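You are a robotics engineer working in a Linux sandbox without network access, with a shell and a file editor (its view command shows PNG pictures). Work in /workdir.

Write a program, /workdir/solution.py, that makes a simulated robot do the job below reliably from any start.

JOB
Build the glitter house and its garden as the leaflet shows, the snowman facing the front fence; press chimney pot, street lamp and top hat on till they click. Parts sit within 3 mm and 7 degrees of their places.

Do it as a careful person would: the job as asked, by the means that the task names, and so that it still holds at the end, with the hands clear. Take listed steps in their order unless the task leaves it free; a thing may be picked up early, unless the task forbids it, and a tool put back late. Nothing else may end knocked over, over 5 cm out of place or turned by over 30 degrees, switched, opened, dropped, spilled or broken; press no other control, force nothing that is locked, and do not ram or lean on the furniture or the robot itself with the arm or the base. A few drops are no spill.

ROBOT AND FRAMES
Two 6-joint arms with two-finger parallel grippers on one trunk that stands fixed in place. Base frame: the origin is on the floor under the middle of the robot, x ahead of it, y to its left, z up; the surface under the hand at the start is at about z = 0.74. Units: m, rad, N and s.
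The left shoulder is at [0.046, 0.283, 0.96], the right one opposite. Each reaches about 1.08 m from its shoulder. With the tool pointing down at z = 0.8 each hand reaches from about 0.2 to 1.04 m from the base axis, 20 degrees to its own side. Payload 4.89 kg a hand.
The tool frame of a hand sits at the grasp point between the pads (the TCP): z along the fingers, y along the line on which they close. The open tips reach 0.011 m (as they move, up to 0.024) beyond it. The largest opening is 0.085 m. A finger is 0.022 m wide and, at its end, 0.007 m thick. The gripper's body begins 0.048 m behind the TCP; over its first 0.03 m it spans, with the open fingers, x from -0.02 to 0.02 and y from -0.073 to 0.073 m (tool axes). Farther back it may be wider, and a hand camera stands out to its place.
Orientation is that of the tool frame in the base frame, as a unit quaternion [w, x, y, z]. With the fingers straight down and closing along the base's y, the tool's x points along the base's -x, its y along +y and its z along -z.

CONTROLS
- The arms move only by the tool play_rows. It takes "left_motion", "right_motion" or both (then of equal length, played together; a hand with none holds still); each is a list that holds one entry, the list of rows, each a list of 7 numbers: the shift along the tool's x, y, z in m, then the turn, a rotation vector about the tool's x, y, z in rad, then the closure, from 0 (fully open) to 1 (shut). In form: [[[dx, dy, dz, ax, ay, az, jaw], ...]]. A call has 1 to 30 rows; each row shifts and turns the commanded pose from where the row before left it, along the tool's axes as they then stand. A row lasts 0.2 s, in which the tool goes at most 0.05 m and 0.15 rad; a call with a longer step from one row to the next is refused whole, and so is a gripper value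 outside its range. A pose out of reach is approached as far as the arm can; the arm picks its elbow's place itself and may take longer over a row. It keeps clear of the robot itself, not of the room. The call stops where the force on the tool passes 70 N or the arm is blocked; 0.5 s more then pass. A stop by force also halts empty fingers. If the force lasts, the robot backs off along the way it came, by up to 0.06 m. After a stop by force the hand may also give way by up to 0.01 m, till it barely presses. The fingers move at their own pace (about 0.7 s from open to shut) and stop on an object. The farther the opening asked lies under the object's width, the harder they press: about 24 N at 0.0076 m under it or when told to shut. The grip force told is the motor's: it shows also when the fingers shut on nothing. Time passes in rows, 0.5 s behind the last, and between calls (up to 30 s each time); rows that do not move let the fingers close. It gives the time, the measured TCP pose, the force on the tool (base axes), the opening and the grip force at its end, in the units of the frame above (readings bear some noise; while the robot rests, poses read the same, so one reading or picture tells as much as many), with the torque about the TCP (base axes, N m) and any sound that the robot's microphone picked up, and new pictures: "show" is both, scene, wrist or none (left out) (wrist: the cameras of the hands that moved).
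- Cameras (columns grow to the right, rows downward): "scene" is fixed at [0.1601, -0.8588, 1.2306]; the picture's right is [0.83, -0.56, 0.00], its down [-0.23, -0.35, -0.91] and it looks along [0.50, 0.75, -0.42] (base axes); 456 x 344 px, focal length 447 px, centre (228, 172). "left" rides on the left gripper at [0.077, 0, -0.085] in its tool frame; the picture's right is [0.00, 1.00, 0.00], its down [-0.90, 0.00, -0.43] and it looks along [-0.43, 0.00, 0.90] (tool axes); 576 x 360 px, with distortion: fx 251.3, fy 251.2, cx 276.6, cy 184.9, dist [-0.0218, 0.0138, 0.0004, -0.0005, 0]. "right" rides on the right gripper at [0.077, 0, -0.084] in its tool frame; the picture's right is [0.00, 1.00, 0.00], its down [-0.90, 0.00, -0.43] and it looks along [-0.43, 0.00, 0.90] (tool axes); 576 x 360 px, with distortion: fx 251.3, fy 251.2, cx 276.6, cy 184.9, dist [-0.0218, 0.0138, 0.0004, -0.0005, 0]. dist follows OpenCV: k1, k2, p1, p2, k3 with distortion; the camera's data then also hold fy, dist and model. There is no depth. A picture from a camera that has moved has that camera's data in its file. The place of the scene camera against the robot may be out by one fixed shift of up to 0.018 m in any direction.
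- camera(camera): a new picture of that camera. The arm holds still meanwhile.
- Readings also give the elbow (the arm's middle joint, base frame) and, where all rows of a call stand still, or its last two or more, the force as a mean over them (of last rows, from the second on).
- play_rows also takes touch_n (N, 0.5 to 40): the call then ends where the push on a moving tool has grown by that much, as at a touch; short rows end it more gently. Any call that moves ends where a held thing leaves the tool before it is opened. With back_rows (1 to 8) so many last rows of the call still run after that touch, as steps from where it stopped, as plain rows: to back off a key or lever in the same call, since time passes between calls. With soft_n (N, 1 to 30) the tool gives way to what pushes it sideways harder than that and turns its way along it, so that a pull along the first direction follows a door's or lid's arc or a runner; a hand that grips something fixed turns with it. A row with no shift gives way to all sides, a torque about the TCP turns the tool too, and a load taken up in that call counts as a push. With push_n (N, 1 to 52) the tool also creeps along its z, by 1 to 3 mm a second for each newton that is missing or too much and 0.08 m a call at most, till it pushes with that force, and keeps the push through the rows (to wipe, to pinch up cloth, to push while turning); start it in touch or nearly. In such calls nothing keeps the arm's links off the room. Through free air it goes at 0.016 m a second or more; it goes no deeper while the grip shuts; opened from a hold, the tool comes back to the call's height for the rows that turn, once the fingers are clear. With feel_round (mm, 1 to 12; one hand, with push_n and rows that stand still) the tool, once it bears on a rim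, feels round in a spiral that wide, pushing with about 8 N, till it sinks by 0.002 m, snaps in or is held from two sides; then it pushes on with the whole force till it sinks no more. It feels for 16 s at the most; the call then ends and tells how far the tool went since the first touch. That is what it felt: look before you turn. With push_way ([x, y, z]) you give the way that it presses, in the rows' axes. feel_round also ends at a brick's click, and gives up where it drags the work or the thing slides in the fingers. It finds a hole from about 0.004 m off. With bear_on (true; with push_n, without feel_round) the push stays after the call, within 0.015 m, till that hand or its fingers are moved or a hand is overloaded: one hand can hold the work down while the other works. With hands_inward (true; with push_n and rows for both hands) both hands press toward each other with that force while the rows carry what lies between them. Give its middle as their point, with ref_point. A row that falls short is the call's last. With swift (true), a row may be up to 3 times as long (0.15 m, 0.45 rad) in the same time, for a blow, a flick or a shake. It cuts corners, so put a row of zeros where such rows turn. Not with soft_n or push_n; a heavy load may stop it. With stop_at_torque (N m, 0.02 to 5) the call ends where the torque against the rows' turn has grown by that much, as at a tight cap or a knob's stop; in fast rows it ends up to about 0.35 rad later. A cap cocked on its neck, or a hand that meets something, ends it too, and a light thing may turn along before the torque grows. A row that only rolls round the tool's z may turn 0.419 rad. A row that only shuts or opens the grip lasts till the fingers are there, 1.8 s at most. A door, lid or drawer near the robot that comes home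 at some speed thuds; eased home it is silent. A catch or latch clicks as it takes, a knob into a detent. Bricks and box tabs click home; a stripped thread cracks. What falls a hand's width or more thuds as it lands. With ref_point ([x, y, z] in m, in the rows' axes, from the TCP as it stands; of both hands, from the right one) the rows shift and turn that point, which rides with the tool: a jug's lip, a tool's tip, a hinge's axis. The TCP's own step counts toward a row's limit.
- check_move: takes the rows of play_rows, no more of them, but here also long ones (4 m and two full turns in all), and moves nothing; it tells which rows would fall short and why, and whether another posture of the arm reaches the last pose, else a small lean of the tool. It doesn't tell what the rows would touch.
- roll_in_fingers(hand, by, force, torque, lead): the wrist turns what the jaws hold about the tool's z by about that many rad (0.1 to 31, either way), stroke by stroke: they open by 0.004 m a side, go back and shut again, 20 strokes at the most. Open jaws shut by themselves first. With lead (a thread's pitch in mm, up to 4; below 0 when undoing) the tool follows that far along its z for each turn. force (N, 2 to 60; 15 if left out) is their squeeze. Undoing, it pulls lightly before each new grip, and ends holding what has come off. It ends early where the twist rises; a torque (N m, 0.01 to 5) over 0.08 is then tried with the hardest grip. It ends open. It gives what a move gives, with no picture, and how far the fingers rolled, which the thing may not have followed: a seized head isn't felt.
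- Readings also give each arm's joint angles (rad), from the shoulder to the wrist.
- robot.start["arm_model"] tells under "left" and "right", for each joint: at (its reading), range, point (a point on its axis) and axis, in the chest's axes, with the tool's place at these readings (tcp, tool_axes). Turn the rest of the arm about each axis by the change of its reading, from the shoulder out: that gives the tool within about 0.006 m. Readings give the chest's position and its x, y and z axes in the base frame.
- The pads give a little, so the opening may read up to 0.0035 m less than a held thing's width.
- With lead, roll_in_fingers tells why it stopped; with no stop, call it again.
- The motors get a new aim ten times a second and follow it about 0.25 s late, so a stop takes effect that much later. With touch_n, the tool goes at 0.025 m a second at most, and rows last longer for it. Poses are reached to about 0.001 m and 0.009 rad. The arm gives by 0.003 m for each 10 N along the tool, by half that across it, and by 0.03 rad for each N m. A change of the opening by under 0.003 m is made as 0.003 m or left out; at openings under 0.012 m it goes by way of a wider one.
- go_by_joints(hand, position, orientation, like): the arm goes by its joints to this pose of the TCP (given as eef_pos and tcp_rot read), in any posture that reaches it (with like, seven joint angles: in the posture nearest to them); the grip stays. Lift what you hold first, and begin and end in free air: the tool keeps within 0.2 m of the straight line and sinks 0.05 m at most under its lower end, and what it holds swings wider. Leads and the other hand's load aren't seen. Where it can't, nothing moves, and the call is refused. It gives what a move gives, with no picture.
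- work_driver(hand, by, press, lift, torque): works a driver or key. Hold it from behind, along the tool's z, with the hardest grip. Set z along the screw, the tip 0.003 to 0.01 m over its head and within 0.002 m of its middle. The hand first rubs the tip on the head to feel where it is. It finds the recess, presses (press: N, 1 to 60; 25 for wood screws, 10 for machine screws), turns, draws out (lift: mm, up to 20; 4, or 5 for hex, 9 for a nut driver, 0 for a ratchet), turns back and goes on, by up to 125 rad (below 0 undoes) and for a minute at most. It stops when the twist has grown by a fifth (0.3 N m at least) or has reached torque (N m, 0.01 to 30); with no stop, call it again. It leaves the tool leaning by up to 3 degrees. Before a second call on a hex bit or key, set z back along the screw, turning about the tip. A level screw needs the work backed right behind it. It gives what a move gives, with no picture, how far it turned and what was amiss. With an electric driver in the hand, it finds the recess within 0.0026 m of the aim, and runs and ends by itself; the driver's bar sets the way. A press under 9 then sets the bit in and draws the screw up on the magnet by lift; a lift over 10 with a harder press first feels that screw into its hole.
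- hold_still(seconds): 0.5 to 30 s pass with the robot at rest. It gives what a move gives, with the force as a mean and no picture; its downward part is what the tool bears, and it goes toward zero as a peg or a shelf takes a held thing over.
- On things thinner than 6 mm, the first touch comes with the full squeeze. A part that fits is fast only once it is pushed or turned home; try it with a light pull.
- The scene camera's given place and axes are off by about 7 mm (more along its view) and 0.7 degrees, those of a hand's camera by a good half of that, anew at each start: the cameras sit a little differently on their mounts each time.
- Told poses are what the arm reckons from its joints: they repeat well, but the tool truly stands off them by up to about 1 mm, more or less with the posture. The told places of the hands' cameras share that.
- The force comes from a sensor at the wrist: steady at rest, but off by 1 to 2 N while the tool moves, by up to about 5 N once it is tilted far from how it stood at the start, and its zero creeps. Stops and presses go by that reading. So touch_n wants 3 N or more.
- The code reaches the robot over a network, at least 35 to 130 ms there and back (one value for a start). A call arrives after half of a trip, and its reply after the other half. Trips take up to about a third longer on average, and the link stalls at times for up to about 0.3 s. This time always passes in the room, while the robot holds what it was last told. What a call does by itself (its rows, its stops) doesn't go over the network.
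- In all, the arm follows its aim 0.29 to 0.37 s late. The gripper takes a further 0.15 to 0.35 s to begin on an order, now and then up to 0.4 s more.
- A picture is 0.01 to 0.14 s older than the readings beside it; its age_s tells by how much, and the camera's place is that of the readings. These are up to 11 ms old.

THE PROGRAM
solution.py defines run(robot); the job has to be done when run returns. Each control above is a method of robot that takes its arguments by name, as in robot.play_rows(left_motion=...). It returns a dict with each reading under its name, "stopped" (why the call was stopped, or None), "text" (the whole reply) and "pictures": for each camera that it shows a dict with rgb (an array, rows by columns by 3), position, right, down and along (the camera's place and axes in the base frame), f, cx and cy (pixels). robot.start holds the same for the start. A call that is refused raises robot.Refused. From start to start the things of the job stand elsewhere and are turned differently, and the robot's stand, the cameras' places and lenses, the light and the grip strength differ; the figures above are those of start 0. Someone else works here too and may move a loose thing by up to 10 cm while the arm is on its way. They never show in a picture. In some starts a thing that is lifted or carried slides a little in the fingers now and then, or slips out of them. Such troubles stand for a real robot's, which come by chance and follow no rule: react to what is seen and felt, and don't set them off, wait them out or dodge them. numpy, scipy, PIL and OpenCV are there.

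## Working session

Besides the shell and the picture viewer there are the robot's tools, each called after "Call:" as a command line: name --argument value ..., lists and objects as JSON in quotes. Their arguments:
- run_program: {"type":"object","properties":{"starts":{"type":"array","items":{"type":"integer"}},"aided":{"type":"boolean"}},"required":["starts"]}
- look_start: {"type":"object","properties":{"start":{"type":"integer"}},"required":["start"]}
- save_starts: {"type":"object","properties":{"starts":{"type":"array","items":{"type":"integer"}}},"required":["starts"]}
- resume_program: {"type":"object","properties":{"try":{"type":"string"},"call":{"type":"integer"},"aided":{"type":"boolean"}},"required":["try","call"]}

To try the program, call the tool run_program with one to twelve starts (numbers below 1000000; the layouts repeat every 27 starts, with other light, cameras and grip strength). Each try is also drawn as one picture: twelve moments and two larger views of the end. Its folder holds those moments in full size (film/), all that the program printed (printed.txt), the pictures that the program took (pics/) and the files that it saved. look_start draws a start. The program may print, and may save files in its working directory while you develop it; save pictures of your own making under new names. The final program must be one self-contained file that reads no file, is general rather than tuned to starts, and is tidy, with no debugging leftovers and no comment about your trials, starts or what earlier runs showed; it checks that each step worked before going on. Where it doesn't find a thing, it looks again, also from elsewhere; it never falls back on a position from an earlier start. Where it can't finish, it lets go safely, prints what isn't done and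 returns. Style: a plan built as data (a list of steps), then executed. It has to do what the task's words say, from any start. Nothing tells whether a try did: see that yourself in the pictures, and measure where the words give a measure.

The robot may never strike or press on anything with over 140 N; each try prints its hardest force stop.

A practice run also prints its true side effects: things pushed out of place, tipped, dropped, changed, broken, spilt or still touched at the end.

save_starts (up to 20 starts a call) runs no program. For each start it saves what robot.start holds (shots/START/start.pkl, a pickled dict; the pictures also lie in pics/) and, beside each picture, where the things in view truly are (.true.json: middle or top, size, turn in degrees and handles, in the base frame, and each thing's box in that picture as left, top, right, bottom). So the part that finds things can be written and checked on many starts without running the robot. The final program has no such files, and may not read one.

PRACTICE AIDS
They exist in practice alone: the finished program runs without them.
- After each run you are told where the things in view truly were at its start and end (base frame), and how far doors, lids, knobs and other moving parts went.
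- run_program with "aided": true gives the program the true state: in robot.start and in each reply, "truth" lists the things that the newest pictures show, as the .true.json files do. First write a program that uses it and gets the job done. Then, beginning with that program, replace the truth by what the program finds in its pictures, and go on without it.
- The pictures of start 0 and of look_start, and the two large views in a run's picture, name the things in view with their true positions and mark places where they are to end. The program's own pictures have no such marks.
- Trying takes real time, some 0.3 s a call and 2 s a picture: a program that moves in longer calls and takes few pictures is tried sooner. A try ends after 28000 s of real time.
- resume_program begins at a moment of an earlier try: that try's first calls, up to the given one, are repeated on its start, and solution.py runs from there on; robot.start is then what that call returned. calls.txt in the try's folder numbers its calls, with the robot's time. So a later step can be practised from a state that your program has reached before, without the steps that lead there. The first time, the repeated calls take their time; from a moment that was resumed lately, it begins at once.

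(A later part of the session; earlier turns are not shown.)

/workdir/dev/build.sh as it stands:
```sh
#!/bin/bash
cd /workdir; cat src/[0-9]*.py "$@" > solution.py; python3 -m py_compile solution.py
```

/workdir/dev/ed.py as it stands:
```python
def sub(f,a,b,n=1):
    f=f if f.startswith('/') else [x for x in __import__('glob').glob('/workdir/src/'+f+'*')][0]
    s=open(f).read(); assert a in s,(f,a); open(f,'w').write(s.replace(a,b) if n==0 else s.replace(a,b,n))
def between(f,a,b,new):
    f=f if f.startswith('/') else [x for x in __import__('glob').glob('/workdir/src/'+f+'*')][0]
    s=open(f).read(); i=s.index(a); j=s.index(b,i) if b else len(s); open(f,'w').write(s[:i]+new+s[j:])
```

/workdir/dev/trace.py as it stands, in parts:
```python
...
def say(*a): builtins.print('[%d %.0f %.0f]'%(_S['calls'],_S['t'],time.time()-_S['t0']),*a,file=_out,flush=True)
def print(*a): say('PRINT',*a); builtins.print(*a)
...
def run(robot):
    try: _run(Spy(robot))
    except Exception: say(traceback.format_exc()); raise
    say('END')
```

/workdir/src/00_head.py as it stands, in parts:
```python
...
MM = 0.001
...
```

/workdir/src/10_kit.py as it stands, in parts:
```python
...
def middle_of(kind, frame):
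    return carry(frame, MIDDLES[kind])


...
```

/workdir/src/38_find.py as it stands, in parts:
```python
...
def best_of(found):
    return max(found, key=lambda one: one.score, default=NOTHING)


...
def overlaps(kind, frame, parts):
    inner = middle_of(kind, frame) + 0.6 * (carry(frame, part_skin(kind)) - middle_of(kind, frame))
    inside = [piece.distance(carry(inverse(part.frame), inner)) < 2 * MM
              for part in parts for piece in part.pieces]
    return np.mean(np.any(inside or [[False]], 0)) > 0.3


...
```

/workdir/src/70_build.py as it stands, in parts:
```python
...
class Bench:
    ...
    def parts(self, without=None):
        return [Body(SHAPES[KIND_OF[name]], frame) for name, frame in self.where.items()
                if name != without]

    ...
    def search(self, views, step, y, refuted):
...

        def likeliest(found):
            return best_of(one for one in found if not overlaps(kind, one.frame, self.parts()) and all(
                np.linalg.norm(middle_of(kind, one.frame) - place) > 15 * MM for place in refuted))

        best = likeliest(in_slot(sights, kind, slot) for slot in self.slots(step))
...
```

```bash
cd /workdir/dev; python3 - <<'E'
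from ed import *
sub('70_build','''            return best_of(one for one in found if not overlaps(kind, one.frame, self.parts()) and all(
                np.linalg.norm(middle_of(kind, one.frame) - place) > 15 * MM for place in refuted))
''','''            return best_of(one for one in found if one.score > 0 and plausible(one.frame))
''')
sub('70_build','''        def likeliest(found):
''','''        def plausible(frame):
            return not overlaps(kind, frame, self.parts()) and all(
                np.linalg.norm(middle_of(kind, frame) - place) > 15 * MM for place in refuted)

        def likeliest(found):
''')
sub('/workdir/dev/trace.py',"say(traceback.format_exc()); raise","say(traceback.format_exc()); builtins.print('CRASH',traceback.format_exc()[-300:])")
E
./build.sh dev/trace.py; cat /workdir/runs/016_start1/log.txt | head -30
```

```text
[14 25 25] cal share 1.00 [0.2 6.7 0.3] t0 y-0 [ 2.2  0.3 -6.6]
[23 47 48] Traceback (most recent call last):
  File "solution.py", line 1787, in run
    try: _run(Spy(robot))
         ~~~~^^^^^^^^^^^^
  File "solution.py", line 1724, in run
    builder.find_plate()
    ~~~~~~~~~~~~~~~~~~^^
  File "solution.py", line 1454, in find_plate
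    self.take_stock(ZONES[0 if side == "right" else 2])
    ~~~~~~~~~~~~~~~^^^^^^^^^^^^^^^^^^^^^^^^^^^^^^^^^^^^
  File "solution.py", line 1503, in take_stock
    scores = [self.search(views, step, y, refuted) for step in lost]
              ~~~~~~~~~~~^^^^^^^^^^^^^^^^^^^^^^^^^
  File "solution.py", line 1762, in new
    r=old(*a,**k)
  File "solution.py", line 1520, in search
    best = likeliest([best, *recognise(sights, kind, spots)])
  File "solution.py", line 1514, in likeliest
    return best_of(one for one in found if not overlaps(kind, one.frame, self.parts()) and all(
        np.linalg.norm(middle_of(kind, one.frame) - place) > 15 * MM for place in refuted))
  File "solution.py", line 837, in best_of
    return max(found, key=lambda one: one.score, default=NOTHING)
  File "solution.py", line 1514, in <genexpr>
    return best_of(one for one in found if not overlaps(kind, one.frame, self.parts()) and all(
                                               ~~~~~~~~^^^^^^^^^^^^^^^^^^^^^^^^^^^^^^^
  File "solution.py", line 933, in overlaps
    inner = middle_of(kind, frame) + 0.6 * (carry(frame, part_skin(kind)) - middle_of(kind, frame))
            ~~~~~~~~~^^^^^^^^^^^^^
  File "solution.py", line 339, in middle_of
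```

Call:
run_program --starts '[10,1,0,3]' --aided true

```text
start 10: the program ran to its end; ended at 1393 s after 618 calls; force stops 0; side effects: none; picture: runs/017_start10/film.png
truly, at the start (base frame, m): side wall middle [0.636, 0.355, 0.778], turned -90.0 degrees; side wall middle [0.566, 0.355, 0.778], turned -90.0 degrees; back gable middle [0.636, 0.262, 0.798], turned -90.0 degrees; door gable middle [0.566, 0.262, 0.798], turned -90.0 degrees; garden gate middle [0.496, 0.262, 0.772], turned -90.0 degrees; picket fence middle [0.496, 0.355, 0.769], turned -90.0 degrees; picket fence middle [0.496, 0.44, 0.769], turned -90.0 degrees; picket fence middle [0.566, 0.44, 0.769], turned -90.0 degrees; picket fence middle [0.636, 0.44, 0.769], turned -90.0 degrees; small glitter tree middle [0.438, -0.216, 0.777], turned -57.0 degrees; small glitter tree middle [0.43, -0.278, 0.777], turned -76.0 degrees; tall glitter tree middle [0.637, -0.356, 0.783], turned -96.0 degrees; battery tea light middle [0.452, -0.118, 0.769], turned 177.0 degrees; glitter roof middle [0.608, -0.172, 0.788], turned -90.0 degrees; snowman middle [0.503, -0.244, 0.778], turned -107.0 degrees; chimney pot middle [0.442, -0.374, 0.757], turned -90.0 degrees
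truly, at the end (base frame, m): side wall middle [0.6, 0.055, 0.782], turned 0.0 degrees; back gable middle [0.63, 0.09, 0.802], turned -90.0 degrees; door gable middle [0.57, 0.09, 0.802], turned -90.0 degrees; garden gate middle [0.496, 0.089, 0.776], turned -90.0 degrees; picket fence middle [0.496, -0.024, 0.773], turned 90.0 degrees; picket fence middle [0.497, 0.036, 0.773], turned 90.0 degrees; picket fence middle [0.497, 0.144, 0.773], turned 90.0 degrees; picket fence middle [0.532, -0.067, 0.773], turned -180.0 degrees; small glitter tree middle [0.557, 0.156, 0.781], turned -119.0 degrees; small glitter tree middle [0.624, -0.05, 0.781], turned -32.0 degrees; tall glitter tree middle [0.624, 0.01, 0.787], turned 70.0 degrees; glitter roof middle [0.601, 0.09, 0.842], turned -90.0 degrees; snowman middle [0.557, -0.016, 0.782], turned -92.0 degrees; chimney pot middle [0.601, 0.09, 0.882], turned -88.0 degrees; street lamp middle [0.532, 0.046, 0.799], turned -154.0 degrees; top hat middle [0.557, -0.016, 0.813], turned 119.0 degrees
roof: it has been moved
The house and its garden are built.

start 1: the program ran to its end; ended at 1500 s after 741 calls; force stops 0; side effects: none; picture: runs/017_start1/film.png
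truly, at the start (base frame, m): side wall middle [0.636, 0.355, 0.778], turned -90.0 degrees; side wall middle [0.566, 0.355, 0.778], turned -90.0 degrees; back gable middle [0.636, 0.262, 0.798], turned -90.0 degrees; door gable middle [0.566, 0.262, 0.798], turned -90.0 degrees; garden gate middle [0.496, 0.262, 0.772], turned -90.0 degrees; picket fence middle [0.496, 0.355, 0.769], turned -90.0 degrees; picket fence middle [0.496, 0.44, 0.769], turned -90.0 degrees; picket fence middle [0.566, 0.44, 0.769], turned -90.0 degrees; picket fence middle [0.636, 0.44, 0.769], turned -90.0 degrees; small glitter tree middle [0.433, -0.303, 0.777], turned -97.0 degrees; small glitter tree middle [0.459, -0.459, 0.754], turned -147.0 degrees; tall glitter tree middle [0.632, -0.333, 0.783], turned -142.0 degrees; battery tea light middle [0.474, -0.154, 0.769], turned -100.0 degrees; glitter roof middle [0.608, -0.172, 0.788], turned -90.0 degrees; snowman middle [0.501, -0.21, 0.778], turned -90.0 degrees; chimney pot middle [0.441, -0.262, 0.757], turned -30.0 degrees
truly, at the end (base frame, m): side wall middle [0.601, 0.055, 0.782], turned 0.0 degrees; side wall middle [0.601, 0.124, 0.782], turned 0.0 degrees; back gable middle [0.631, 0.089, 0.802], turned -90.0 degrees; door gable middle [0.572, 0.089, 0.802], turned -90.0 degrees; garden gate middle [0.496, 0.262, 0.772], turned -90.0 degrees; picket fence middle [0.566, 0.44, 0.769], turned -90.0 degrees; picket fence middle [0.636, 0.44, 0.769], turned -90.0 degrees; small glitter tree middle [0.625, -0.051, 0.781], turned -47.0 degrees; small glitter tree middle [0.46, -0.473, 0.753], turned -168.0 degrees; tall glitter tree middle [0.625, 0.009, 0.787], turned 3.0 degrees; battery tea light middle [0.602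, 0.089, 0.773], turned -84.0 degrees; glitter roof middle [0.602, 0.089, 0.842], turned -90.0 degrees; snowman middle [0.501, -0.21, 0.778], turned -90.0 degrees; chimney pot middle [0.602, 0.089, 0.882], turned -75.0 degrees; street lamp middle [0.438, -0.225, 0.756], turned -126.0 degrees; top hat middle [0.571, -0.378, 0.757], turned 57.0 degrees
roof: it found no way in
tall tree: the part left the right hand
left tree: the right hand cannot reach its goal
left tree: the right hand cannot reach its goal
left tree: the right hand cannot reach its goal
left tree: the right hand cannot reach its goal
left tree: the right hand cannot reach its goal
left tree: the right hand cannot reach its goal
left tree: the right hand cannot reach its goal
left tree: the right hand cannot reach its goal
left tree: the right hand cannot reach its goal
left tree: the right hand cannot reach its goal
left tree: the right hand cannot reach its goal
left tree: the right hand cannot reach its goal
Stopped: the left tree would not go into its place
Not done: left tree, street lamp, snowman, top hat, gate, right fence, middle fence, left fence, side fence

start 0: the program ran to its end; ended at 1489 s after 700 calls; force stops 0; side effects: none; picture: runs/017_start0/film.png
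truly, at the start (base frame, m): side wall middle [0.736, 0.205, 0.778], turned -90.0 degrees; side wall middle [0.666, 0.205, 0.778], turned -90.0 degrees; back gable middle [0.736, 0.112, 0.798], turned -90.0 degrees; door gable middle [0.666, 0.112, 0.798], turned -90.0 degrees; garden gate middle [0.596, 0.112, 0.772], turned -90.0 degrees; picket fence middle [0.596, 0.205, 0.769], turned -90.0 degrees; picket fence middle [0.596, 0.29, 0.769], turned -90.0 degrees; picket fence middle [0.666, 0.29, 0.769], turned -90.0 degrees; picket fence middle [0.736, 0.29, 0.769], turned -90.0 degrees; small glitter tree middle [0.534, -0.44, 0.777], turned -29.0 degrees; small glitter tree middle [0.733, -0.536, 0.768], turned -26.0 degrees; tall glitter tree middle [0.792, -0.415, 0.767], turned -75.0 degrees; battery tea light middle [0.604, -0.28, 0.769], turned 149.0 degrees; glitter roof middle [0.708, -0.322, 0.788], turned -90.0 degrees; snowman middle [0.601, -0.36, 0.778], turned -90.0 degrees; chimney pot middle [0.773, -0.374, 0.748], turned 173.0 degrees
truly, at the end (base frame, m): side wall middle [0.701, -0.095, 0.782], turned 0.0 degrees; back gable middle [0.731, -0.06, 0.802], turned -90.0 degrees; door gable middle [0.671, -0.06, 0.802], turned -90.0 degrees; garden gate middle [0.597, -0.06, 0.776], turned -90.0 degrees; picket fence middle [0.597, -0.114, 0.773], turned 90.0 degrees; picket fence middle [0.598, -0.006, 0.773], turned 90.0 degrees; picket fence middle [0.597, -0.173, 0.773], turned -91.0 degrees; picket fence middle [0.632, -0.217, 0.773], turned 180.0 degrees; small glitter tree middle [0.724, -0.2, 0.781], turned 16.0 degrees; small glitter tree middle [0.658, 0.006, 0.781], turned -99.0 degrees; tall glitter tree middle [0.725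, -0.14, 0.787], turned -155.0 degrees; glitter roof middle [0.702, -0.06, 0.842], turned -90.0 degrees; snowman middle [0.657, -0.166, 0.782], turned -91.0 degrees; chimney pot middle [0.702, -0.06, 0.882], turned 160.0 degrees; street lamp middle [0.633, -0.104, 0.799], turned 166.0 degrees; top hat middle [0.657, -0.166, 0.813], turned -120.0 degrees
gate: the part left the left hand
The house and its garden are built.

start 3: the program ran to its end; ended at 821 s after 323 calls; force stops 0; side effects: house light broken; picture: runs/017_start3/film.png
truly, at the start (base frame, m): side wall middle [0.686, 0.255, 0.778], turned -90.0 degrees; side wall middle [0.616, 0.255, 0.778], turned -90.0 degrees; back gable middle [0.686, 0.162, 0.798], turned -90.0 degrees; door gable middle [0.616, 0.162, 0.798], turned -90.0 degrees; garden gate middle [0.546, 0.162, 0.772], turned -90.0 degrees; picket fence middle [0.546, 0.255, 0.769], turned -90.0 degrees; picket fence middle [0.546, 0.34, 0.769], turned -90.0 degrees; picket fence middle [0.616, 0.34, 0.769], turned -90.0 degrees; picket fence middle [0.686, 0.34, 0.769], turned -90.0 degrees; small glitter tree middle [0.488, -0.363, 0.777], turned -31.0 degrees; small glitter tree middle [0.482, -0.262, 0.777], turned -134.0 degrees; tall glitter tree middle [0.706, -0.431, 0.783], turned 59.0 degrees; battery tea light middle [0.557, -0.222, 0.769], turned -123.0 degrees; glitter roof middle [0.658, -0.272, 0.788], turned -90.0 degrees; snowman middle [0.551, -0.31, 0.778], turned -90.0 degrees; chimney pot middle [0.628, -0.519, 0.748], turned 3.0 degrees
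truly, at the end (base frame, m): side wall middle [0.651, 0.025, 0.782], turned 0.0 degrees; side wall middle [0.651, -0.044, 0.782], turned 0.0 degrees; back gable middle [0.681, -0.01, 0.802], turned 90.0 degrees; door gable middle [0.621, -0.01, 0.802], turned -90.0 degrees; garden gate middle [0.546, 0.162, 0.772], turned -90.0 degrees; picket fence middle [0.546, 0.255, 0.769], turned -90.0 degrees; picket fence middle [0.546, 0.34, 0.769], turned -90.0 degrees; picket fence middle [0.616, 0.34, 0.769], turned -90.0 degrees; small glitter tree middle [0.488, -0.363, 0.777], turned -31.0 degrees; small glitter tree middle [0.482, -0.262, 0.777], turned -134.0 degrees; tall glitter tree middle [0.706, -0.431, 0.783], turned 59.0 degrees; battery tea light middle [0.65, -0.009, 0.773], turned -167.0 degrees; glitter roof middle [0.65, -0.01, 0.842], turned -90.0 degrees; snowman middle [0.551, -0.31, 0.778], turned -90.0 degrees; chimney pot middle [0.628, -0.519, 0.748], turned 3.0 degrees; street lamp middle [0.486, -0.48, 0.755], turned -147.0 degrees
tea light: the fingers closed to 34 mm
chimney pot: there is no room to take it
chimney pot: there is no room to take it
chimney pot: there is no room to take it
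chimney pot: there is no room to take it
chimney pot: there is no room to take it
chimney pot: there is no room to take it
chimney pot: there is no room to take it
chimney pot: there is no room to take it
chimney pot: there is no room to take it
chimney pot: there is no room to take it
chimney pot: there is no room to take it
chimney pot: there is no room to take it
Stopped: the chimney pot would not go into its place
Not done: chimney pot, tall tree, back tree, left tree, street lamp, snowman, top hat, gate, right fence, middle fence, left fence, side fence
```

```bash
cd /workdir; cat runs/017_start10/log.txt | cut -c1-210
```

```text
[14 26 22] cal share 1.00 [2.1 3.8 0.1] t0 y-0 [ 1.9  4.7 -4.4]
[23 49 43] search v6 roof 0.67 [  48.1 -232.1  -13. ] t0 y-180
[23 49 49] search v6 tall tree 0.79 [  77.1 -416.   -14.9] t0 y1
[23 49 57] search v6 back tree 0.77 [-129.9 -337.7  -14.9] t0 y1
[23 49 60] search v6 left tree 0.72 [-121.7 -275.8  -15.2] t0 y1
[23 49 67] search v6 snowman 0.49 [ -57.  -304.2  -13. ] t0 y-16
[23 49 68] search v6 street lamp 0.64 [ -79.  -370.5   -4.6] t89 y3
[23 49 72] search v6 tea light 0.50 [-107.8 -178.3  -13. ] t0 y-0
[23 49 73] search v6 chimney pot 0.45 [-116.8 -435.     3.1] t173 y-179
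[23 49 74] search v6 top hat 0.45 [  25.4 -392.   -13. ] t0 y1
[28 78 95] close v10 chimney pot 0.56 [-117.4 -434.6  -12.9] t0 y0 err [-0.3 -0.3  0.3] tilt 0.0/0.0
[37 95 111] cal share 1.00 [1.  3.8 0.7] t0 y0 [-1.3  2.5  3.1]
[46 118 129] search v16 door gable 0.73 [  5.1 201.8 -13. ] t0 y-0
[46 118 130] search v16 back gable 0.71 [ 75.3 201.7 -13. ] t0 y0
[46 118 130] search v16 right wall 0.66 [ 75.2 294.7 -13. ] t0 y0
[46 118 131] search v16 left wall 0.64 [  5.1 294.9 -13. ] t0 y-0
[46 118 132] search v16 gate 0.76 [-65.  202.3 -13. ] t0 y-0
[46 118 132] search v16 right fence 0.64 [-65.1 294.9 -13. ] t0 y-0
[46 118 133] search v16 middle fence 0.61 [-65.1 380.  -13. ] t0 y-0
[46 118 134] search v16 left fence 0.61 [  5.2 380.  -13. ] t0 y-0
[46 118 135] search v16 side fence 0.54 [ 75.1 380.  -13. ] t0 y0
[46 118 135] == STEP tea light
[54 146 157] close v21 tea light 0.67 [-108.6 -178.5  -13.8] t0 y-1 err [-0.3 -0.3 -1.2] tilt 0.1/0.0
[54 146 161] move 0.8 take 0.1 lean 0 open 56 leave 0.1 lean 0 open 54 to [40. 30. -9.] t0 y0
[58 161 171]   free [0.4 0.4 0.3] [0.  0.1 0.2]
[60 165 178]   free [0.1 0.5 0.2] [-0.4  0.  -1. ]
[60 165 178] picked gap 36.8
[64 170 184] inhand v24 tea light 0.48 moved [-0.2  0.1  0.9] | prior err [-0.4  0.3 -1.1] tilt 0.3/0.0 | fit err [-0.6  0.3 -0.2] tilt 0.7/0.0
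[68 176 194]   touch [0.  0.5 0.1] [-0.3  0.2 -0.1]
[75 190 208] close v25 tea light 0.53 [40.7 30.3 -9.7] t1 y-3 err [-0.2 -0.3 -1. ] tilt 0.7/0.0
[75 190 208] == STEP right wall
[83 212 227] close v28 right wall 0.59 [ 74.9 294.9 -13. ] t0 y0 err [-1.1 -0.3  0.7] tilt 0.0/0.0 yaw 0.0
[83 212 228] move 0.3 take 0.1 lean 0 open 23 leave 0.1 lean 0 open 21 to [40.  -4.5 -9. ] t0 y-90
[88 227 240]   free [-0.1 -0.2 -0.1] [ 0.1  0.7 -0.2]
[90 231 249]   free [ 0.4 -0.4 -0.1] [-0.4  0.8 -1. ]
[90 231 249] picked gap 4.8
[94 239 259] inhand v31 side wall 0.74 moved [-0.4 -0.1 -1.5] | prior err [0.2 0.3 0.3] tilt 0.4/0.0 yaw -0.3 | fit err [-0.1  0.2 -1.2] tilt 0.4/0.0 yaw -0.3
[98 245 269]   touch [ 0.  -0.5  6.3] [ 0.  -0.1 -0.4]
[99 247 274]   push 8 [ 0.3 -0.5 -1.8] [-4.1  2.2 14. ]
[107 264 290] close v32 right wall 0.64 [39.6 -4.4 -9. ] t0 y90 err [-1.3  0.4  0.7] tilt 0.0/0.0 yaw 0.0
[107 264 290] == STEP left wall
[114 282 305] close v35 left wall 0.52 [  4.8 294.7 -13. ] t0 y0 err [-1.2 -0.5  0.7] tilt 0.0/0.0 yaw 0.0
[114 282 305] move 0.3 take 0.1 lean 0 open 23 leave 0.1 lean 0 open 21 to [40.  64.5 -9. ] t0 y-90
[119 296 315]   free [ 0.2 -0.1 -0.7] [-0.6  0.3  0. ]
[122 300 325]   touch [ 0.1 -0.1 -9.4] [ 2.1  1.5 -0.6]
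[124 304 333]   free [-0.  -0.3 -0.3] [-0.1  0.3 -1. ]
[124 304 333] picked gap 4.8
[128 312 344] inhand v38 side wall 0.76 moved [-0.4 -0.  -1.4] | prior err [-0.2 -0.1  0.7] tilt 0.4/0.0 yaw -0.2 | fit err [-0.5 -0.2 -0.7] tilt 0.4/0.0 yaw -0.2
[132 318 354]   touch [0.7 0.3 6.5] [0.3 0.6 0.4]
[133 320 359]   push 8 [ 0.6  0.1 -1.2] [-4.3  1.7 14.2]
[141 338 379] close v39 left wall 0.59 [39.9 64.4 -9. ] t0 y90 err [-1.1  0.2  0.7] tilt 0.0/0.0 yaw 0.0
[141 338 379] == STEP door gable
[148 356 396] close v42 door gable 0.64 [  4.8 201.6 -13. ] t0 y0 err [-1.2 -0.6  0.2] tilt 0.0/0.0 yaw 0.0
[148 356 396] move 0.3 take 0.1 lean 0 open 23 leave 0.2 lean 0 open 21 to [10. 30. -9.] t0 y0
[153 372 410]   free [ 0.4 -0.2  1.1] [0.7 0.8 0.4]
[155 376 419]   free [-0.2  0.3  0.4] [-0.2  0.9  0. ]
[155 376 419] picked gap 4.8
[159 381 427] inhand v45 door gable 0.59 moved [ -0.4  -0.3 -12.5] | prior err [ 0.2 -0.6  0.5] tilt 0.4/0.0 yaw 0.2 | fit err [ -0.1  -0.9 -11.9] tilt 0.4/0.0 yaw 0.4
[162 386 435]   free [-0.2  0.1 -4.1] [1.2 0.8 0.9]
[169 402 453] close v46 door gable 0.65 [10.1 30.2 -9. ] t0 y-0 err [-0.9  0.   0.2] tilt 0.0/0.0 yaw 0.0
[169 402 453] == STEP back gable
[176 417 470] close v49 back gable 0.65 [ 74.7 201.6 -13. ] t0 y0 err [-1.2 -0.6  0.2] tilt 0.0/0.0 yaw 0.0
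[176 417 471] move 0.3 take 0.1 lean 0 open 23 leave 0.2 lean 0 open 21 to [70. 30. -9.] t0 y0
[181 432 485]   free [-0.4  0.2  0.7] [-0.2  0.3  0.6]
[183 436 493]   free [0.5 0.1 1. ] [-0.1  0.8 -0.9]
[183 436 493] picked gap 4.8
[187 442 501] inhand v52 back gable 0.44 moved [ -0.3  -0.3 -12. ] | prior err [-0.  -0.9  0.9] tilt 0.2/0.0 yaw -0.1 | fit err [ -0.3  -1.2 -11.1] tilt 0.2/0.0 yaw 0.1
[190 447 508]   free [ 0.5  0.1 -3.5] [ 1.2 -1.1  2. ]
[197 462 527] close v53 back gable 0.62 [69.9 29.9 -9. ] t0 y0 err [-1.1 -0.4  0.2] tilt 0.0/0.0 yaw 0.0
[197 462 527] == STEP roof
[205 484 549] close v56 roof 0.81 [  47.8 -231.5  -13. ] t0 y0 err [-0.2  0.   0.1] tilt 0.0/0.0 yaw -0.2
[205 484 550] move 0.3 take 0.1 lean 0 open 38 leave 0.1 lean 0 open 36 to [40.  30.  40.8] t0 y0
[208 492 559] CONTRADICTS v58 roof
[208 492 559] PRINT roof: it has been moved
[210 494 562] CONTRADICTS v59 roof
[218 514 581] search v60 roof 0.78 [   0.1 -200.5  -13. ] t0 y-179
[223 529 595] close v64 roof 0.81 [  -0.5 -200.2  -13. ] t0 y1 err [-0.3  0.5  0.1] tilt 0.0/0.0 yaw 0.1
[223 529 595] move 0.3 take 0.1 lean 10 open 38 leave 0.1 lean 10 open 36 to [40.  30.  40.8] t0 y0
[227 539 604]   free [ 0.3 -0.2 -0.8] [ 0.  -0.4 -0.4]
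[229 543 610]   free [ 0.1  0.  -0.6] [-0.4 -0.7 -1.8]
[229 543 610] picked gap 20.0
[233 549 619] inhand v67 roof 0.68 moved [ 0.3 -0.1 -3.7] | prior err [-0.5  0.1  4.5] tilt 0.2/0.0 yaw -0.4 | fit err [-0.2  0.   0.8] tilt 1.0/0.0 yaw -0.4
[237 555 630]   touch [1.2 0.2 0.8] [-0.1 -0.2 -0.5]
[244 571 649] close v68 roof 0.75 [40.9 29.7 40.9] t1 y-0 err [-0.  -0.2  0. ] tilt 0.8/0.0 yaw -0.5
[244 571 649] == STEP chimney pot
[251 589 667] close v71 chimney pot 0.58 [-117.5 -434.5  -12.9] t0 y-2 err [-0.4 -0.2  0.3] tilt 0.0/0.0
[251 589 668] move 0.5 take 0.1 lean 0 open 34 leave 0.1 lean 0 open 32 to [ 40.7  30.6 110.9] t0 y0
[255 600 677]   free [-0.1  0.6  0.5] [-0.2 -0.7 -1. ]
[257 604 682]   free [-0.3  0.7  0.2] [ 0.2 -0.6 -1.2]
[257 604 682] picked gap 14.8
[261 610 692] inhand v74 chimney pot 0.51 moved [-0.2  0.   0.2] | prior err [ 0.4 -0.5  0.3] tilt 0.1/0.0 | fit err [ 0.2 -0.5  0.4] tilt 0.1/0.0
[264 615 700]   heard snap
[265 616 702]   touch [-0.7  0.3  2. ] [ 0.2 -0.7 -1.2]
[272 632 717] close v75 chimney pot 0.59 [ 40.1  30.3 112.2] t0 y-1 err [-0.7 -0.1  0.4] tilt 0.4/0.0
[272 632 717] == STEP tall tree
[279 650 734] close v78 tall tree 0.78 [  77.3 -415.7  -14.4] t0 y0 err [-0.5 -0.2 -1.3] tilt 0.2/0.0
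[279 650 738] move 1.1 take 0.2 lean 0 open 49 leave 0.2 lean 0 open 53 to [ 64. -50.  -9.] t0 y90
[285 667 751]   free [ 0.2 -0.7 -0.8] [ 1.1 -0.6 -0.1]
[287 671 760]   free [-0.  -0.6 -1.1] [ 0.5 -0.9 -1. ]
[287 671 760] picked gap 36.4
[291 680 772] inhand v81 tall tree 0.48 moved [-0.2  0.1  0.3] | prior err [ 0.4 -0.1 -1.2] tilt 0.2/1.0 | fit err [ 0.2 -0.  -0.9] tilt 0.8/1.0
[295 687 785]   touch [ 0.2 -0.2 -0.4] [ 0.2 -0.9 -0.4]
[302 701 799] close v82 tall tree 0.86 [ 63.7 -49.8  -9.8] t0 y92 err [-0.4 -0.2 -0.7] tilt 0.3/0.0
[302 701 799] == STEP back tree
[309 717 816] close v85 back tree 0.81 [-130.  -338.8  -14.3] t0 y1 err [-0.4 -0.4 -1.2] tilt 0.2/0.0
[309 717 819] move 1.0 take 0.1 lean 0 open 51 leave 0.1 lean 0 open 49 to [  64. -110.   -9.] t0 y45
[313 732 831]   free [ 0.5 -0.1  0.3] [ 0.9 -0.5 -0.2]
[315 736 839]   free [ 0.2 -0.1  0.2] [ 0.6  0.  -1.8]
[315 736 839] picked gap 32.0
[319 742 848] inhand v88 small tree 0.52 moved [0.2 0.3 0.4] | prior err [-0.5 -0.8 -1.3] tilt 0.1/1.0 | fit err [-0.3 -0.6 -0.9] tilt 0.1/1.0
[323 748 862]   touch [-0.  -0.2 -0.6] [ 0.9 -0.8 -0.2]
[330 763 879] close v89 back tree 0.84 [  63.8 -109.8   -9.8] t0 y47 err [-0.6 -0.2 -0.6] tilt 0.2/0.0
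[330 763 879] == STEP left tree
[337 782 898] close v92 left tree 0.81 [-122.1 -276.6  -14.4] t0 y2 err [-0.4 -0.2 -1.3] tilt 0.2/0.0
[337 782 901] move 1.0 take 0.1 lean 0 open 51 leave 0.1 lean 0 open 49 to [-4. 96. -9.] t0 y-60
[341 796 915]   free [-0.4  0.3  0.4] [ 0.6 -0.4 -0.6]
[343 800 922]   free [-0.4  0.4  0.2] [ 0.8 -0.6 -1.3]
[343 800 922] picked gap 32.8
[347 807 932] inhand v95 small tree 0.59 moved [ 0.  -0.2 -1.3] | prior err [ 0.1 -0.  -1.1] tilt 0.2/1.0 | fit err [ 0.1 -0.2 -2.4] tilt 0.3/1.0
[351 813 944]   touch [0.1 0.1 6.1] [ 0.8 -0.1 -1.2]
[352 815 951]   push 8 [-0.1 -0.2 -2.1] [ 0.5 -1.2  2.1]
[361 831 968] close v96 left tree 0.81 [-4.7 96.  -9.8] t0 y-57 err [-0.1 -0.  -0.7] tilt 0.4/0.0
[361 831 968] == STEP street lamp
[368 848 984] close v99 street lamp 0.63 [ -78.7 -370.4   -6. ] t88 y-33 -
[368 848 985] move 1.2 take 0.3 lean 28 open 30 leave 0.7 lean 60 open 28 to [-28. -14.   0.] t0 y0
[372 858 994]   free [ 0.1  0.2 -0.1] [ 0.5 -1.5 -1.7]
[374 861 1000]   free [-0.2  0.3 -0.1] [ 0.3 -1.4 -2.1]
[374 861 1000] picked gap 11.6
[378 870 1015] inhand v102 street lamp 0.41 moved [0.4 0.1 1.2] | prior - | fit -
[382 876 1029]   touch [ 0.4 -0.3  1.2] [ 1.3 -1.3 -0.7]
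[383 878 1036]   heard snap
[383 878 1036]   push 8 [ 0.4 -0.1  0. ] [ 1.2 -1.9  6.4]
[392 898 1056] close v103 street lamp 0.55 [-28.3 -14.   -0. ] t0 y3 -
[392 898 1056] == STEP snowman
[399 917 1075] close v106 snowman 0.60 [ -56.9 -304.   -13. ] t0 y-15 err [-0.2  0.   0.6] tilt 0.0/0.0 yaw 1.9
[399 917 1079] move 0.4 take 0.1 lean 0 open 44 leave 0.1 lean 0 open 42 to [ -4. -76.  -9.] t0 y-0
[403 932 1091]   free [0.  0.2 0.4] [ 0.8 -0.6 -0.9]
[405 936 1099]   free [-0.5 -0.   0.3] [ 0.8 -0.3 -1.9]
[405 936 1099] picked gap 26.0
[408 939 1104] inhand v109 snowman 0.48 moved [-0.4  0.  -0.1] | prior err [0.4 0.1 0.6] tilt 0.0/0.0 yaw 2.0 | fit err [-0.   0.1  0.5] tilt 0.1/0.0 yaw 1.9
[412 945 1116]   touch [-0.1  0.2  0. ] [ 0.7 -0.3 -1. ]
[419 960 1131] close v110 snowman 0.54 [ -3.8 -75.8  -9. ] t0 y-2 err [-0.  -0.1  0.6] tilt 0.0/0.0 yaw -0.4
[419 960 1131] == STEP top hat
[426 979 1150] close v113 top hat 0.76 [  25.5 -391.5  -13.6] t1 y1 -
[426 979 1150] move 0.6 take 0.2 lean 1 open 34 leave 0.1 lean 0 open 32 to [ -3.8 -75.8  42. ] t0 y15
[430 988 1159]   free [-0.1 -0.2  0.6] [ 0.9 -0.4 -1.4]
[432 991 1164]   free [-0.2  0.1  0.6] [ 1.2 -0.7 -0.9]
[432 991 1164] picked gap 15.2
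[436 996 1173] inhand v116 top hat 0.76 moved [ 0.3  0.1 -0.3] | prior - | fit -
[440 1002 1185]   touch [0.1 0.  1.3] [ 0.8 -0.7 -0.1]
[441 1004 1190]   heard snap
[441 1004 1190]   push 8 [ 0.2 -0.2  0.1] [-0.9 -1.6  8.3]
[449 1022 1209] close v117 top hat 0.80 [ -3.9 -75.8  42.6] t1 y19 -
[449 1022 1209] == STEP gate
[457 1042 1227] close v120 gate 0.72 [-65.2 202.3 -13. ] t0 y0 err [-1.2  0.1  0.7] tilt 0.0/0.0 yaw 0.0
[457 1042 1228] move 0.3 take 0.1 lean 10 open 64 leave 0.1 lean 10 open 62 to [-64.  30.  -9.] t0 y180
[462 1055 1239]   free [-0.   0.3  0.2] [1.  0.  0.6]
[464 1060 1246]   free [-0.2  0.1  0.3] [ 0.3 -0.5  1.1]
[464 1060 1246] picked gap 46.0
[467 1063 1251] inhand v123 gate 0.67 moved [-0.2 -0.   0.2] | prior err [-0.7 -0.1  1.1] tilt 0.2/0.0 yaw -0.0 | fit err [-0.9 -0.2  1.3] tilt 0.5/0.0 yaw -0.0
[471 1068 1261]   touch [-0.3  0.1  8.4] [1.5 0.5 1.4]
[472 1070 1266]   push 8 [-0.3  0.1  8.4] [0.3 1.2 7. ]
[473 1073 1276]   stopped stopped in row 5 (left hand): it sank and bears again, or is held from two sides; the commanded pose is now the measured one
[474 1074 1280]   push 10 feel_round [-1.1  0.1  0.3] [ 0.8 -0.3  1.2]
[484 1092 1300] close v124 gate 0.74 [-64.4  30.2  -9. ] t0 y-0 err [-1.4 -0.   0.7] tilt 0.0/0.0 yaw 0.0
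[484 1092 1300] == STEP right fence
[491 1110 1318] close v127 right fence 0.53 [-65.3 295.  -13. ] t0 y-0 err [-1.2 -0.3  0.2] tilt 0.0/0.0 yaw 0.0
[491 1110 1319] move 0.4 take 0.1 lean 0 open 23 leave 0.2 lean 0 open 21 to [-64. -83.  -9.] t0 y0
[496 1126 1332]   free [-0.2 -0.  -0.2] [ 0.5 -0.1 -0.1]
[499 1130 1343]   touch [ 0.1  0.3 -6.9] [ 1.3 -1.1  0.4]
[501 1134 1352]   free [-0.1 -0.3 -0.9] [ 0.4 -0.5  0.9]
[501 1134 1352] picked gap 4.8
[505 1144 1366] inhand v130 fence 0.26 moved [-0.  -0.3  0.6] | prior err [ 0.2 -0.2  0.2] tilt 0.4/0.0 yaw 0.2 | fit err [ 0.2 -0.5  0.8] tilt 0.4/0.0 yaw 0.2
[509 1149 1377]   touch [-0.2 -0.3  7.7] [ 0.7 -0.8  0.4]
[510 1151 1382]   push 8 [-0.1 -0.1  7.5] [-0.2  1.   7.3]
[511 1154 1392]   stopped stopped in row 5 (left hand): it sank and bears again, or is held from two sides; the commanded pose is now the measured one
[512 1155 1395]   push 10 feel_round [-0.  -0.  -0.2] [0.7 0.4 0.8]
[519 1171 1411] close v131 right fence 0.41 [-64.  -83.1  -9. ] t0 y-0 err [-1.   0.7  0.2] tilt 0.0/0.0 yaw 0.0
[519 1171 1411] == STEP middle fence
[526 1186 1428] close v134 middle fence 0.52 [-65.8 379.9 -13. ] t0 y0 err [-1.8 -0.4  0.2] tilt 0.0/0.0 yaw 0.0
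[526 1186 1430] move 0.6 take 0.2 lean 20 open 23 leave 0.2 lean 20 open 21 to [-64. -24.  -9.] t0 y-0
[531 1203 1446]   free [ 0.4 -0.4 -0.2] [ 0.7 -0.1  1.9]
[533 1206 1454]   free [ 0.4 -0.5 -0.1] [1.  0.5 0.3]
[533 1206 1454] picked gap 5.2
[538 1218 1469] inhand v137 fence 0.28 moved [ 0.   0.1 -0. ] | prior err [-0.3 -0.2  0.2] tilt 0.1/0.0 yaw -0.3 | fit err [-0.3 -0.1  0.2] tilt 0.3/0.0 yaw -0.3
[542 1223 1478]   touch [ 0.1 -0.5  7.8] [ 0.8 -0.3  0.7]
[543 1225 1482]   push 8 [ 0.1 -0.5  7.7] [-0.1  1.1  8. ]
[544 1228 1491]   stopped stopped in row 5 (left hand): it sank and bears again, or is held from two sides; the commanded pose is now the measured one
[545 1229 1493]   push 10 feel_round [ 0.4  0.1 -0.2] [ 0.5 -0.7  1.1]
[552 1243 1505] close v138 middle fence 0.35 [-64.1 -25.   -9. ] t0 y0 err [-1.1 -1.2  0.2] tilt 0.0/0.0 yaw 0.0
[552 1243 1505] == STEP left fence
[559 1258 1516] close v141 left fence 0.46 [  4.4 379.8 -13. ] t0 y0 err [-1.6 -0.4  0.2] tilt 0.0/0.0 yaw 0.0
[559 1258 1517] move 0.4 take 0.1 lean 0 open 23 leave 0.2 lean 0 open 21 to [-64.  84.  -9.] t0 y0
[564 1272 1526]   free [0.3 0.  0.2] [ 0.7 -0.5  0.5]
[567 1277 1535]   touch [  0.7   0.4 -10.5] [ 1.6 -0.5 -0.3]
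[570 1281 1545]   touch [ 0.   0.3 -9.2] [ 1.8 -1.3  0.5]
[572 1285 1552]   free [-0.1  0.1 -0.9] [ 0.9 -0.5  0.2]
[572 1285 1552] picked gap 4.8
[576 1293 1561] inhand v144 fence 0.20 moved [-0.   0.2  0.3] | prior err [-0.7 -0.4  0.1] tilt 0.1/0.0 yaw -0.2 | fit err [-0.7 -0.2  0.4] tilt 0.1/0.0 yaw -0.2
[580 1300 1571]   touch [ 0.1  0.2 -0.2] [ 0.2 -0.5  0.5]
[587 1316 1584] close v145 left fence 0.43 [-63.9  84.5  -9. ] t0 y-0 err [-0.9  0.3  0.2] tilt 0.0/0.0 yaw 0.0
[587 1316 1584] == STEP side fence
[594 1335 1598] close v148 side fence 0.55 [ 74.6 380.  -13. ] t0 y-0 err [-1.4 -0.2  0.2] tilt 0.0/0.0 yaw 0.0
[594 1335 1598] move 0.3 take 0.1 lean 10 open 23 leave 0.1 lean 10 open 21 to [ -28. -127.   -9.] t0 y90
[599 1350 1609]   free [ 0.1  0.7 -0. ] [ 0.9 -0.4 -0.6]
[601 1354 1615]   free [ 0.5  0.5 -0.1] [ 0.2 -0.8  0.5]
[601 1354 1615] picked gap 4.8
[605 1363 1625] inhand v151 fence 0.63 moved [-0.2  0.1 -1.3] | prior err [-0.1 -0.2  0.2] tilt 0.0/0.0 yaw 0.1 | fit err [-0.3 -0.1 -1. ] tilt 0.1/0.0 yaw 0.0
[609 1369 1632]   touch [-0.4  0.4  6.7] [ 1.3 -0.4  1. ]
[610 1371 1636]   push 8 [-0.4  0.6  0. ] [ 1.6 -0.5  1.1]
[617 1388 1651] close v152 side fence 0.43 [ -28.9 -126.9   -9. ] t0 y90 err [-0.9 -0.1  0.2] tilt 0.0/0.0 yaw 0.0
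[618 1393 1654] PRINT The house and its garden are built.
[618 1393 1654] END
```

View /workdir/runs/017_start10/film.png

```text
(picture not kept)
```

```bash
cd /workdir; grep -v "search\|free" runs/017_start3/log.txt | cut -c1-200 | head -24; echo ....; grep -A14 "STEP chimney" runs/017_start3/log.txt | cut -c1-200; ls runs/017_start3 | grep -v "^[vh][0-9]"; sed -n 50,75p runs/017_start3/calls.txt | cut -c1-250
```

```text
[14 24 21] cal share 1.00 [0.  0.3 0. ] t0 y-0 [ 2.   0.4 -6.3]
[32 80 96] cal share 1.00 [-0.3  1.6  0.7] t0 y-0 [ 3.1  0.4 -1.6]
[41 102 120] == STEP tea light
[49 129 142] close v19 tea light 0.66 [ -53.4 -182.4  -13.7] t0 y-2 err [ 0.   0.1 -1.2] tilt 0.2/0.0
[49 129 148] move 0.8 take 0.1 lean 0 open 56 leave 0.1 lean 0 open 54 to [40. 30. -9.] t0 y0
[55 146 164] PRINT tea light: the fingers closed to 34 mm
[63 163 178] close v23 tea light 0.63 [ -53.2 -182.   -13. ] t0 y-2 err [ 0.1  0.5 -0.5] tilt 0.0/0.0
[63 163 181] move 0.8 take 0.1 lean 0 open 56 leave 0.1 lean 0 open 54 to [40. 30. -9.] t0 y0
[70 182 199] picked gap 35.6
[74 187 205] inhand v26 tea light 0.35 moved [ 0.4  0.2 -0.2] | prior err [ 0.5 -0.1  0. ] tilt 0.1/0.0 | fit err [ 0.9  0.1 -0.1] tilt 0.2/0.0
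[78 192 215]   touch [ 0.   0.3 -0.1] [-0.7 -0.8 -0.2]
[85 206 228] close v27 tea light 0.45 [39.4 30.6 -9. ] t0 y-3 err [-0.4  0.8 -0.5] tilt 0.0/0.0
[85 206 228] == STEP right wall
[93 226 246] close v30 right wall 0.54 [  5.  294.8 -13. ] t0 y0 err [0.1 1.5 0.7] tilt 0.0/0.0 yaw -0.1
[93 226 247] move 0.3 take 0.1 lean 0 open 23 leave 0.1 lean 0 open 21 to [40.  -4.5 -9. ] t0 y-90
[100 245 263] picked gap 4.8
[104 253 274] inhand v33 side wall 0.24 moved [-0. -0. -0.] | prior err [-0.8 -0.2  0.7] tilt 0.2/0.0 yaw 0.0 | fit err [-0.9 -0.2  0.7] tilt 0.2/0.0 yaw -0.0
[108 258 281]   touch [-0.7 -0.2  9.6] [-0.4  0.4 -0.4]
[109 260 285]   push 8 [-0.6 -1.2  4.8] [ 0.5 -0.1  0.3]
[116 274 299] close v34 right wall 0.60 [40.3 -4.7 -9. ] t0 y90 err [-0.   1.9  0.7] tilt 0.0/0.0 yaw -0.1
[116 274 299] == STEP left wall
[123 291 312] close v37 left wall 0.62 [ 75.3 294.4 -13. ] t0 y0 err [0.3 0.9 0.7] tilt 0.0/0.0 yaw -0.1
[123 291 313] move 0.3 take 0.1 lean 0 open 23 leave 0.1 lean 0 open 21 to [40.  64.5 -9. ] t0 y-90
[130 307 328] picked gap 4.8
....
[238 540 623] == STEP chimney pot
[245 560 643] close v65 chimney pot 0.58 [  18.6 -479.    -6.9] t180 y177 err [-0.2  0.3 -0.9] tilt 179.6/180.0
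[245 560 648] PRINT chimney pot: there is no room to take it
[252 583 668] close v68 chimney pot 0.61 [  18.4 -478.5   -6.9] t179 y174 err [-0.5  0.6 -1. ] tilt 179.2/180.0
[252 583 673] PRINT chimney pot: there is no room to take it
[259 608 694] close v71 chimney pot 0.62 [  18.7 -478.8   -7.1] t180 y174 err [-0.1  0.5 -1.2] tilt 180.0/180.0
[259 608 698] PRINT chimney pot: there is no room to take it
[266 630 718] close v74 chimney pot 0.60 [  18.7 -478.3   -7.2] t180 y177 err [-0.   0.9 -1.3] tilt 179.6/180.0
[266 630 723] PRINT chimney pot: there is no room to take it
[273 652 742] close v77 chimney pot 0.63 [  18.7 -478.5   -7.1] t179 y175 err [-0.1  0.7 -1.1] tilt 179.5/180.0
[273 652 747] PRINT chimney pot: there is no room to take it
[280 675 767] close v80 chimney pot 0.60 [  18.6 -478.6   -7.1] t180 y177 err [-0.2  0.6 -1.2] tilt 179.5/180.0
[280 675 771] PRINT chimney pot: there is no room to take it
[287 697 792] close v83 chimney pot 0.61 [  18.7 -478.7   -7.3] t180 y176 err [-0.1  0.5 -1.3] tilt 179.7/180.0
[287 697 796] PRINT chimney pot: there is no room to take it
calls.txt
film
film.png
log.txt
pics
printed.txt
solution.py
state_back_gable.pkl
state_chimney_pot.pkl
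state_door_gable.pkl
state_left_wall.pkl
state_right_wall.pkl
state_roof.pkl
state_tea_light.pkl
50 135.5 s play_rows
51 140.2 s play_rows
52 140.2 s camera
53 142.9 s play_rows
54 145.0 s play_rows
55 146.5 s play_rows
56 147.6 s play_rows
57 150.0 s play_rows
58 150.1 s camera
59 153.7 s play_rows
60 153.7 s camera
61 160.4 s play_rows
62 162.7 s play_rows
63 162.8 s camera
64 168.0 s play_rows
65 174.7 s play_rows
66 175.9 s play_rows
67 176.0 s camera
68 178.4 s play_rows
69 180.4 s play_rows
70 182.5 s play_rows
71 183.6 s play_rows
72 185.7 s play_rows
73 186.6 s play_rows
74 186.6 s camera
75 188.0 s play_rows
```

```bash
cd /workdir; cat > solution.py <<'E'
def run(robot):
    def grip(gap, n=1):
        r=robot.play_rows(right_motion=[[[0,0,0,0,0,0,1-gap/0.0853]]*n])
        print('ask %.1f gap %.1f force %.1f'%(gap*1000,r['right_finger_gap']*1000,r['right_gripper_force']), r.get('heard'))
        return r
    def left(gap):
        r=robot.play_rows(left_motion=[[[0,0,0,0,0,0,1-gap/0.0853]]])
        print('L ask %.1f gap %.1f force %.1f'%(gap*1000,r['left_finger_gap']*1000,r['left_gripper_force']),end='; ')
    for g in (0.07,0.05,0.04,0.035,0.03,0.025,0.02,0.015,0.01,0.005,0.015,0.025,0.035,0.05): left(g)
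    print()
    for g in (0.038,0.037,0.036,0.035,0.034):
        grip(g); grip(g,3); grip(0.05)
E
```

```text
(no output)
```

Call:
resume_program --try "017_start3" --call 54

```text
start 3: the program ran to its end; ended at 182 s after 29 calls; force stops 0; side effects: house light broken; picture: runs/018_start3/film.png
truly, at the start (base frame, m): side wall middle [0.686, 0.255, 0.778], turned -90.0 degrees; side wall middle [0.616, 0.255, 0.778], turned -90.0 degrees; back gable middle [0.686, 0.162, 0.798], turned -90.0 degrees; door gable middle [0.616, 0.162, 0.798], turned -90.0 degrees; garden gate middle [0.546, 0.162, 0.772], turned -90.0 degrees; picket fence middle [0.546, 0.255, 0.769], turned -90.0 degrees; picket fence middle [0.546, 0.34, 0.769], turned -90.0 degrees; picket fence middle [0.616, 0.34, 0.769], turned -90.0 degrees; picket fence middle [0.686, 0.34, 0.769], turned -90.0 degrees; small glitter tree middle [0.488, -0.363, 0.777], turned -31.0 degrees; small glitter tree middle [0.482, -0.262, 0.777], turned -134.0 degrees; tall glitter tree middle [0.706, -0.431, 0.783], turned 59.0 degrees; battery tea light middle [0.557, -0.222, 0.769], turned -123.0 degrees; glitter roof middle [0.658, -0.272, 0.788], turned -90.0 degrees; snowman middle [0.551, -0.31, 0.778], turned -90.0 degrees; chimney pot middle [0.628, -0.519, 0.748], turned 3.0 degrees
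truly, at the end (base frame, m): side wall middle [0.686, 0.255, 0.778], turned -90.0 degrees; side wall middle [0.616, 0.255, 0.778], turned -90.0 degrees; back gable middle [0.686, 0.162, 0.798], turned -90.0 degrees; door gable middle [0.616, 0.162, 0.798], turned -90.0 degrees; garden gate middle [0.546, 0.162, 0.772], turned -90.0 degrees; picket fence middle [0.546, 0.255, 0.769], turned -90.0 degrees; picket fence middle [0.546, 0.34, 0.769], turned -90.0 degrees; picket fence middle [0.616, 0.34, 0.769], turned -90.0 degrees; picket fence middle [0.686, 0.34, 0.769], turned -90.0 degrees; small glitter tree middle [0.488, -0.363, 0.777], turned -31.0 degrees; small glitter tree middle [0.482, -0.262, 0.777], turned -134.0 degrees; tall glitter tree middle [0.706, -0.431, 0.783], turned 59.0 degrees; battery tea light middle [0.557, -0.222, 0.769], turned -123.0 degrees; glitter roof middle [0.658, -0.272, 0.788], turned -90.0 degrees; snowman middle [0.551, -0.31, 0.778], turned -90.0 degrees; chimney pot middle [0.628, -0.519, 0.748], turned 3.0 degrees
L ask 70.0 gap 70.4 force 0.1; L ask 50.0 gap 50.4 force 0.0; L ask 40.0 gap 40.5 force 0.0; L ask 35.0 gap 35.1 force 0.1; L ask 30.0 gap 30.4 force 0.1; L ask 25.0 gap 25.2 force 0.0; L ask 20.0 gap 20.4 force 0.0; L ask 15.0 gap 15.3 force 0.0; L ask 10.0 gap 10.4 force 0.1; L ask 5.0 gap 4.8 force 0.0; L ask 15.0 gap 14.8 force 0.1; L ask 25.0 gap 24.8 force 0.1; L ask 35.0 gap 34.9 force 0.1; L ask 50.0 gap 49.6 force 0.0; 
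ask 38.0 gap 37.9 force 0.1 None
ask 38.0 gap 37.9 force 0.0 None
ask 50.0 gap 50.0 force 0.1 None
ask 37.0 gap 37.2 force 0.1 None
ask 37.0 gap 37.2 force 0.0 None
ask 50.0 gap 50.0 force 0.0 None
ask 36.0 gap 36.0 force 0.0 None
ask 36.0 gap 36.0 force 0.0 None
ask 50.0 gap 50.0 force 0.1 None
ask 35.0 gap 35.1 force 0.0 None
ask 35.0 gap 35.1 force 0.1 None
ask 50.0 gap 50.0 force 0.0 None
ask 34.0 gap 35.1 force 2.4 None
ask 34.0 gap 35.1 force 2.8 None
ask 50.0 gap 49.6 force 0.1 None
```

```bash
cd /workdir; cat > solution.py <<'E'
def run(robot):
    def grip(gap, n=1):
        r=robot.play_rows(right_motion=[[[0,0,0,0,0,0,1-gap/0.0853]]*n])
        print('ask %.1f gap %.1f force %.1f'%(gap*1000,r['right_finger_gap']*1000,r['right_gripper_force']), end='; ')
        return r
    for g in (0.038,0.037,0.036,0.035,0.034):
        grip(g); grip(g,3); grip(0.05); print()
E
```

```text
(no output)
```

Call:
resume_program --try "017_start3" --call 53

```text
start 3: the program ran to its end; ended at 162 s after 15 calls; force stops 0; side effects: none; picture: runs/019_start3/film.png
truly, at the start (base frame, m): side wall middle [0.686, 0.255, 0.778], turned -90.0 degrees; side wall middle [0.616, 0.255, 0.778], turned -90.0 degrees; back gable middle [0.686, 0.162, 0.798], turned -90.0 degrees; door gable middle [0.616, 0.162, 0.798], turned -90.0 degrees; garden gate middle [0.546, 0.162, 0.772], turned -90.0 degrees; picket fence middle [0.546, 0.255, 0.769], turned -90.0 degrees; picket fence middle [0.546, 0.34, 0.769], turned -90.0 degrees; picket fence middle [0.616, 0.34, 0.769], turned -90.0 degrees; picket fence middle [0.686, 0.34, 0.769], turned -90.0 degrees; small glitter tree middle [0.488, -0.363, 0.777], turned -31.0 degrees; small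 glitter tree middle [0.482, -0.262, 0.777], turned -134.0 degrees; tall glitter tree middle [0.706, -0.431, 0.783], turned 59.0 degrees; battery tea light middle [0.557, -0.222, 0.769], turned -123.0 degrees; glitter roof middle [0.658, -0.272, 0.788], turned -90.0 degrees; snowman middle [0.551, -0.31, 0.778], turned -90.0 degrees; chimney pot middle [0.628, -0.519, 0.748], turned 3.0 degrees
truly, at the end (base frame, m): side wall middle [0.686, 0.255, 0.778], turned -90.0 degrees; side wall middle [0.616, 0.255, 0.778], turned -90.0 degrees; back gable middle [0.686, 0.162, 0.798], turned -90.0 degrees; door gable middle [0.616, 0.162, 0.798], turned -90.0 degrees; garden gate middle [0.546, 0.162, 0.772], turned -90.0 degrees; picket fence middle [0.546, 0.255, 0.769], turned -90.0 degrees; picket fence middle [0.546, 0.34, 0.769], turned -90.0 degrees; picket fence middle [0.616, 0.34, 0.769], turned -90.0 degrees; picket fence middle [0.686, 0.34, 0.769], turned -90.0 degrees; small glitter tree middle [0.488, -0.363, 0.777], turned -31.0 degrees; small glitter tree middle [0.482, -0.262, 0.777], turned -134.0 degrees; tall glitter tree middle [0.706, -0.431, 0.783], turned 59.0 degrees; battery tea light middle [0.557, -0.222, 0.769], turned -123.0 degrees; glitter roof middle [0.658, -0.272, 0.788], turned -90.0 degrees; snowman middle [0.551, -0.31, 0.778], turned -90.0 degrees; chimney pot middle [0.628, -0.519, 0.748], turned 3.0 degrees
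ask 38.0 gap 38.4 force 0.1; ask 38.0 gap 38.4 force 0.0; ask 50.0 gap 50.4 force 0.1; 
ask 37.0 gap 37.7 force 0.4; ask 37.0 gap 37.7 force 0.7; ask 50.0 gap 50.4 force 0.1; 
ask 36.0 gap 37.2 force 6.0; ask 36.0 gap 37.2 force 5.9; ask 50.0 gap 50.0 force 0.1; 
ask 35.0 gap 37.2 force 7.9; ask 35.0 gap 37.2 force 8.1; ask 50.0 gap 49.6 force 0.2; 
ask 34.0 gap 37.2 force 12.2; ask 34.0 gap 37.2 force 12.5; ask 50.0 gap 50.4 force 0.1;
```

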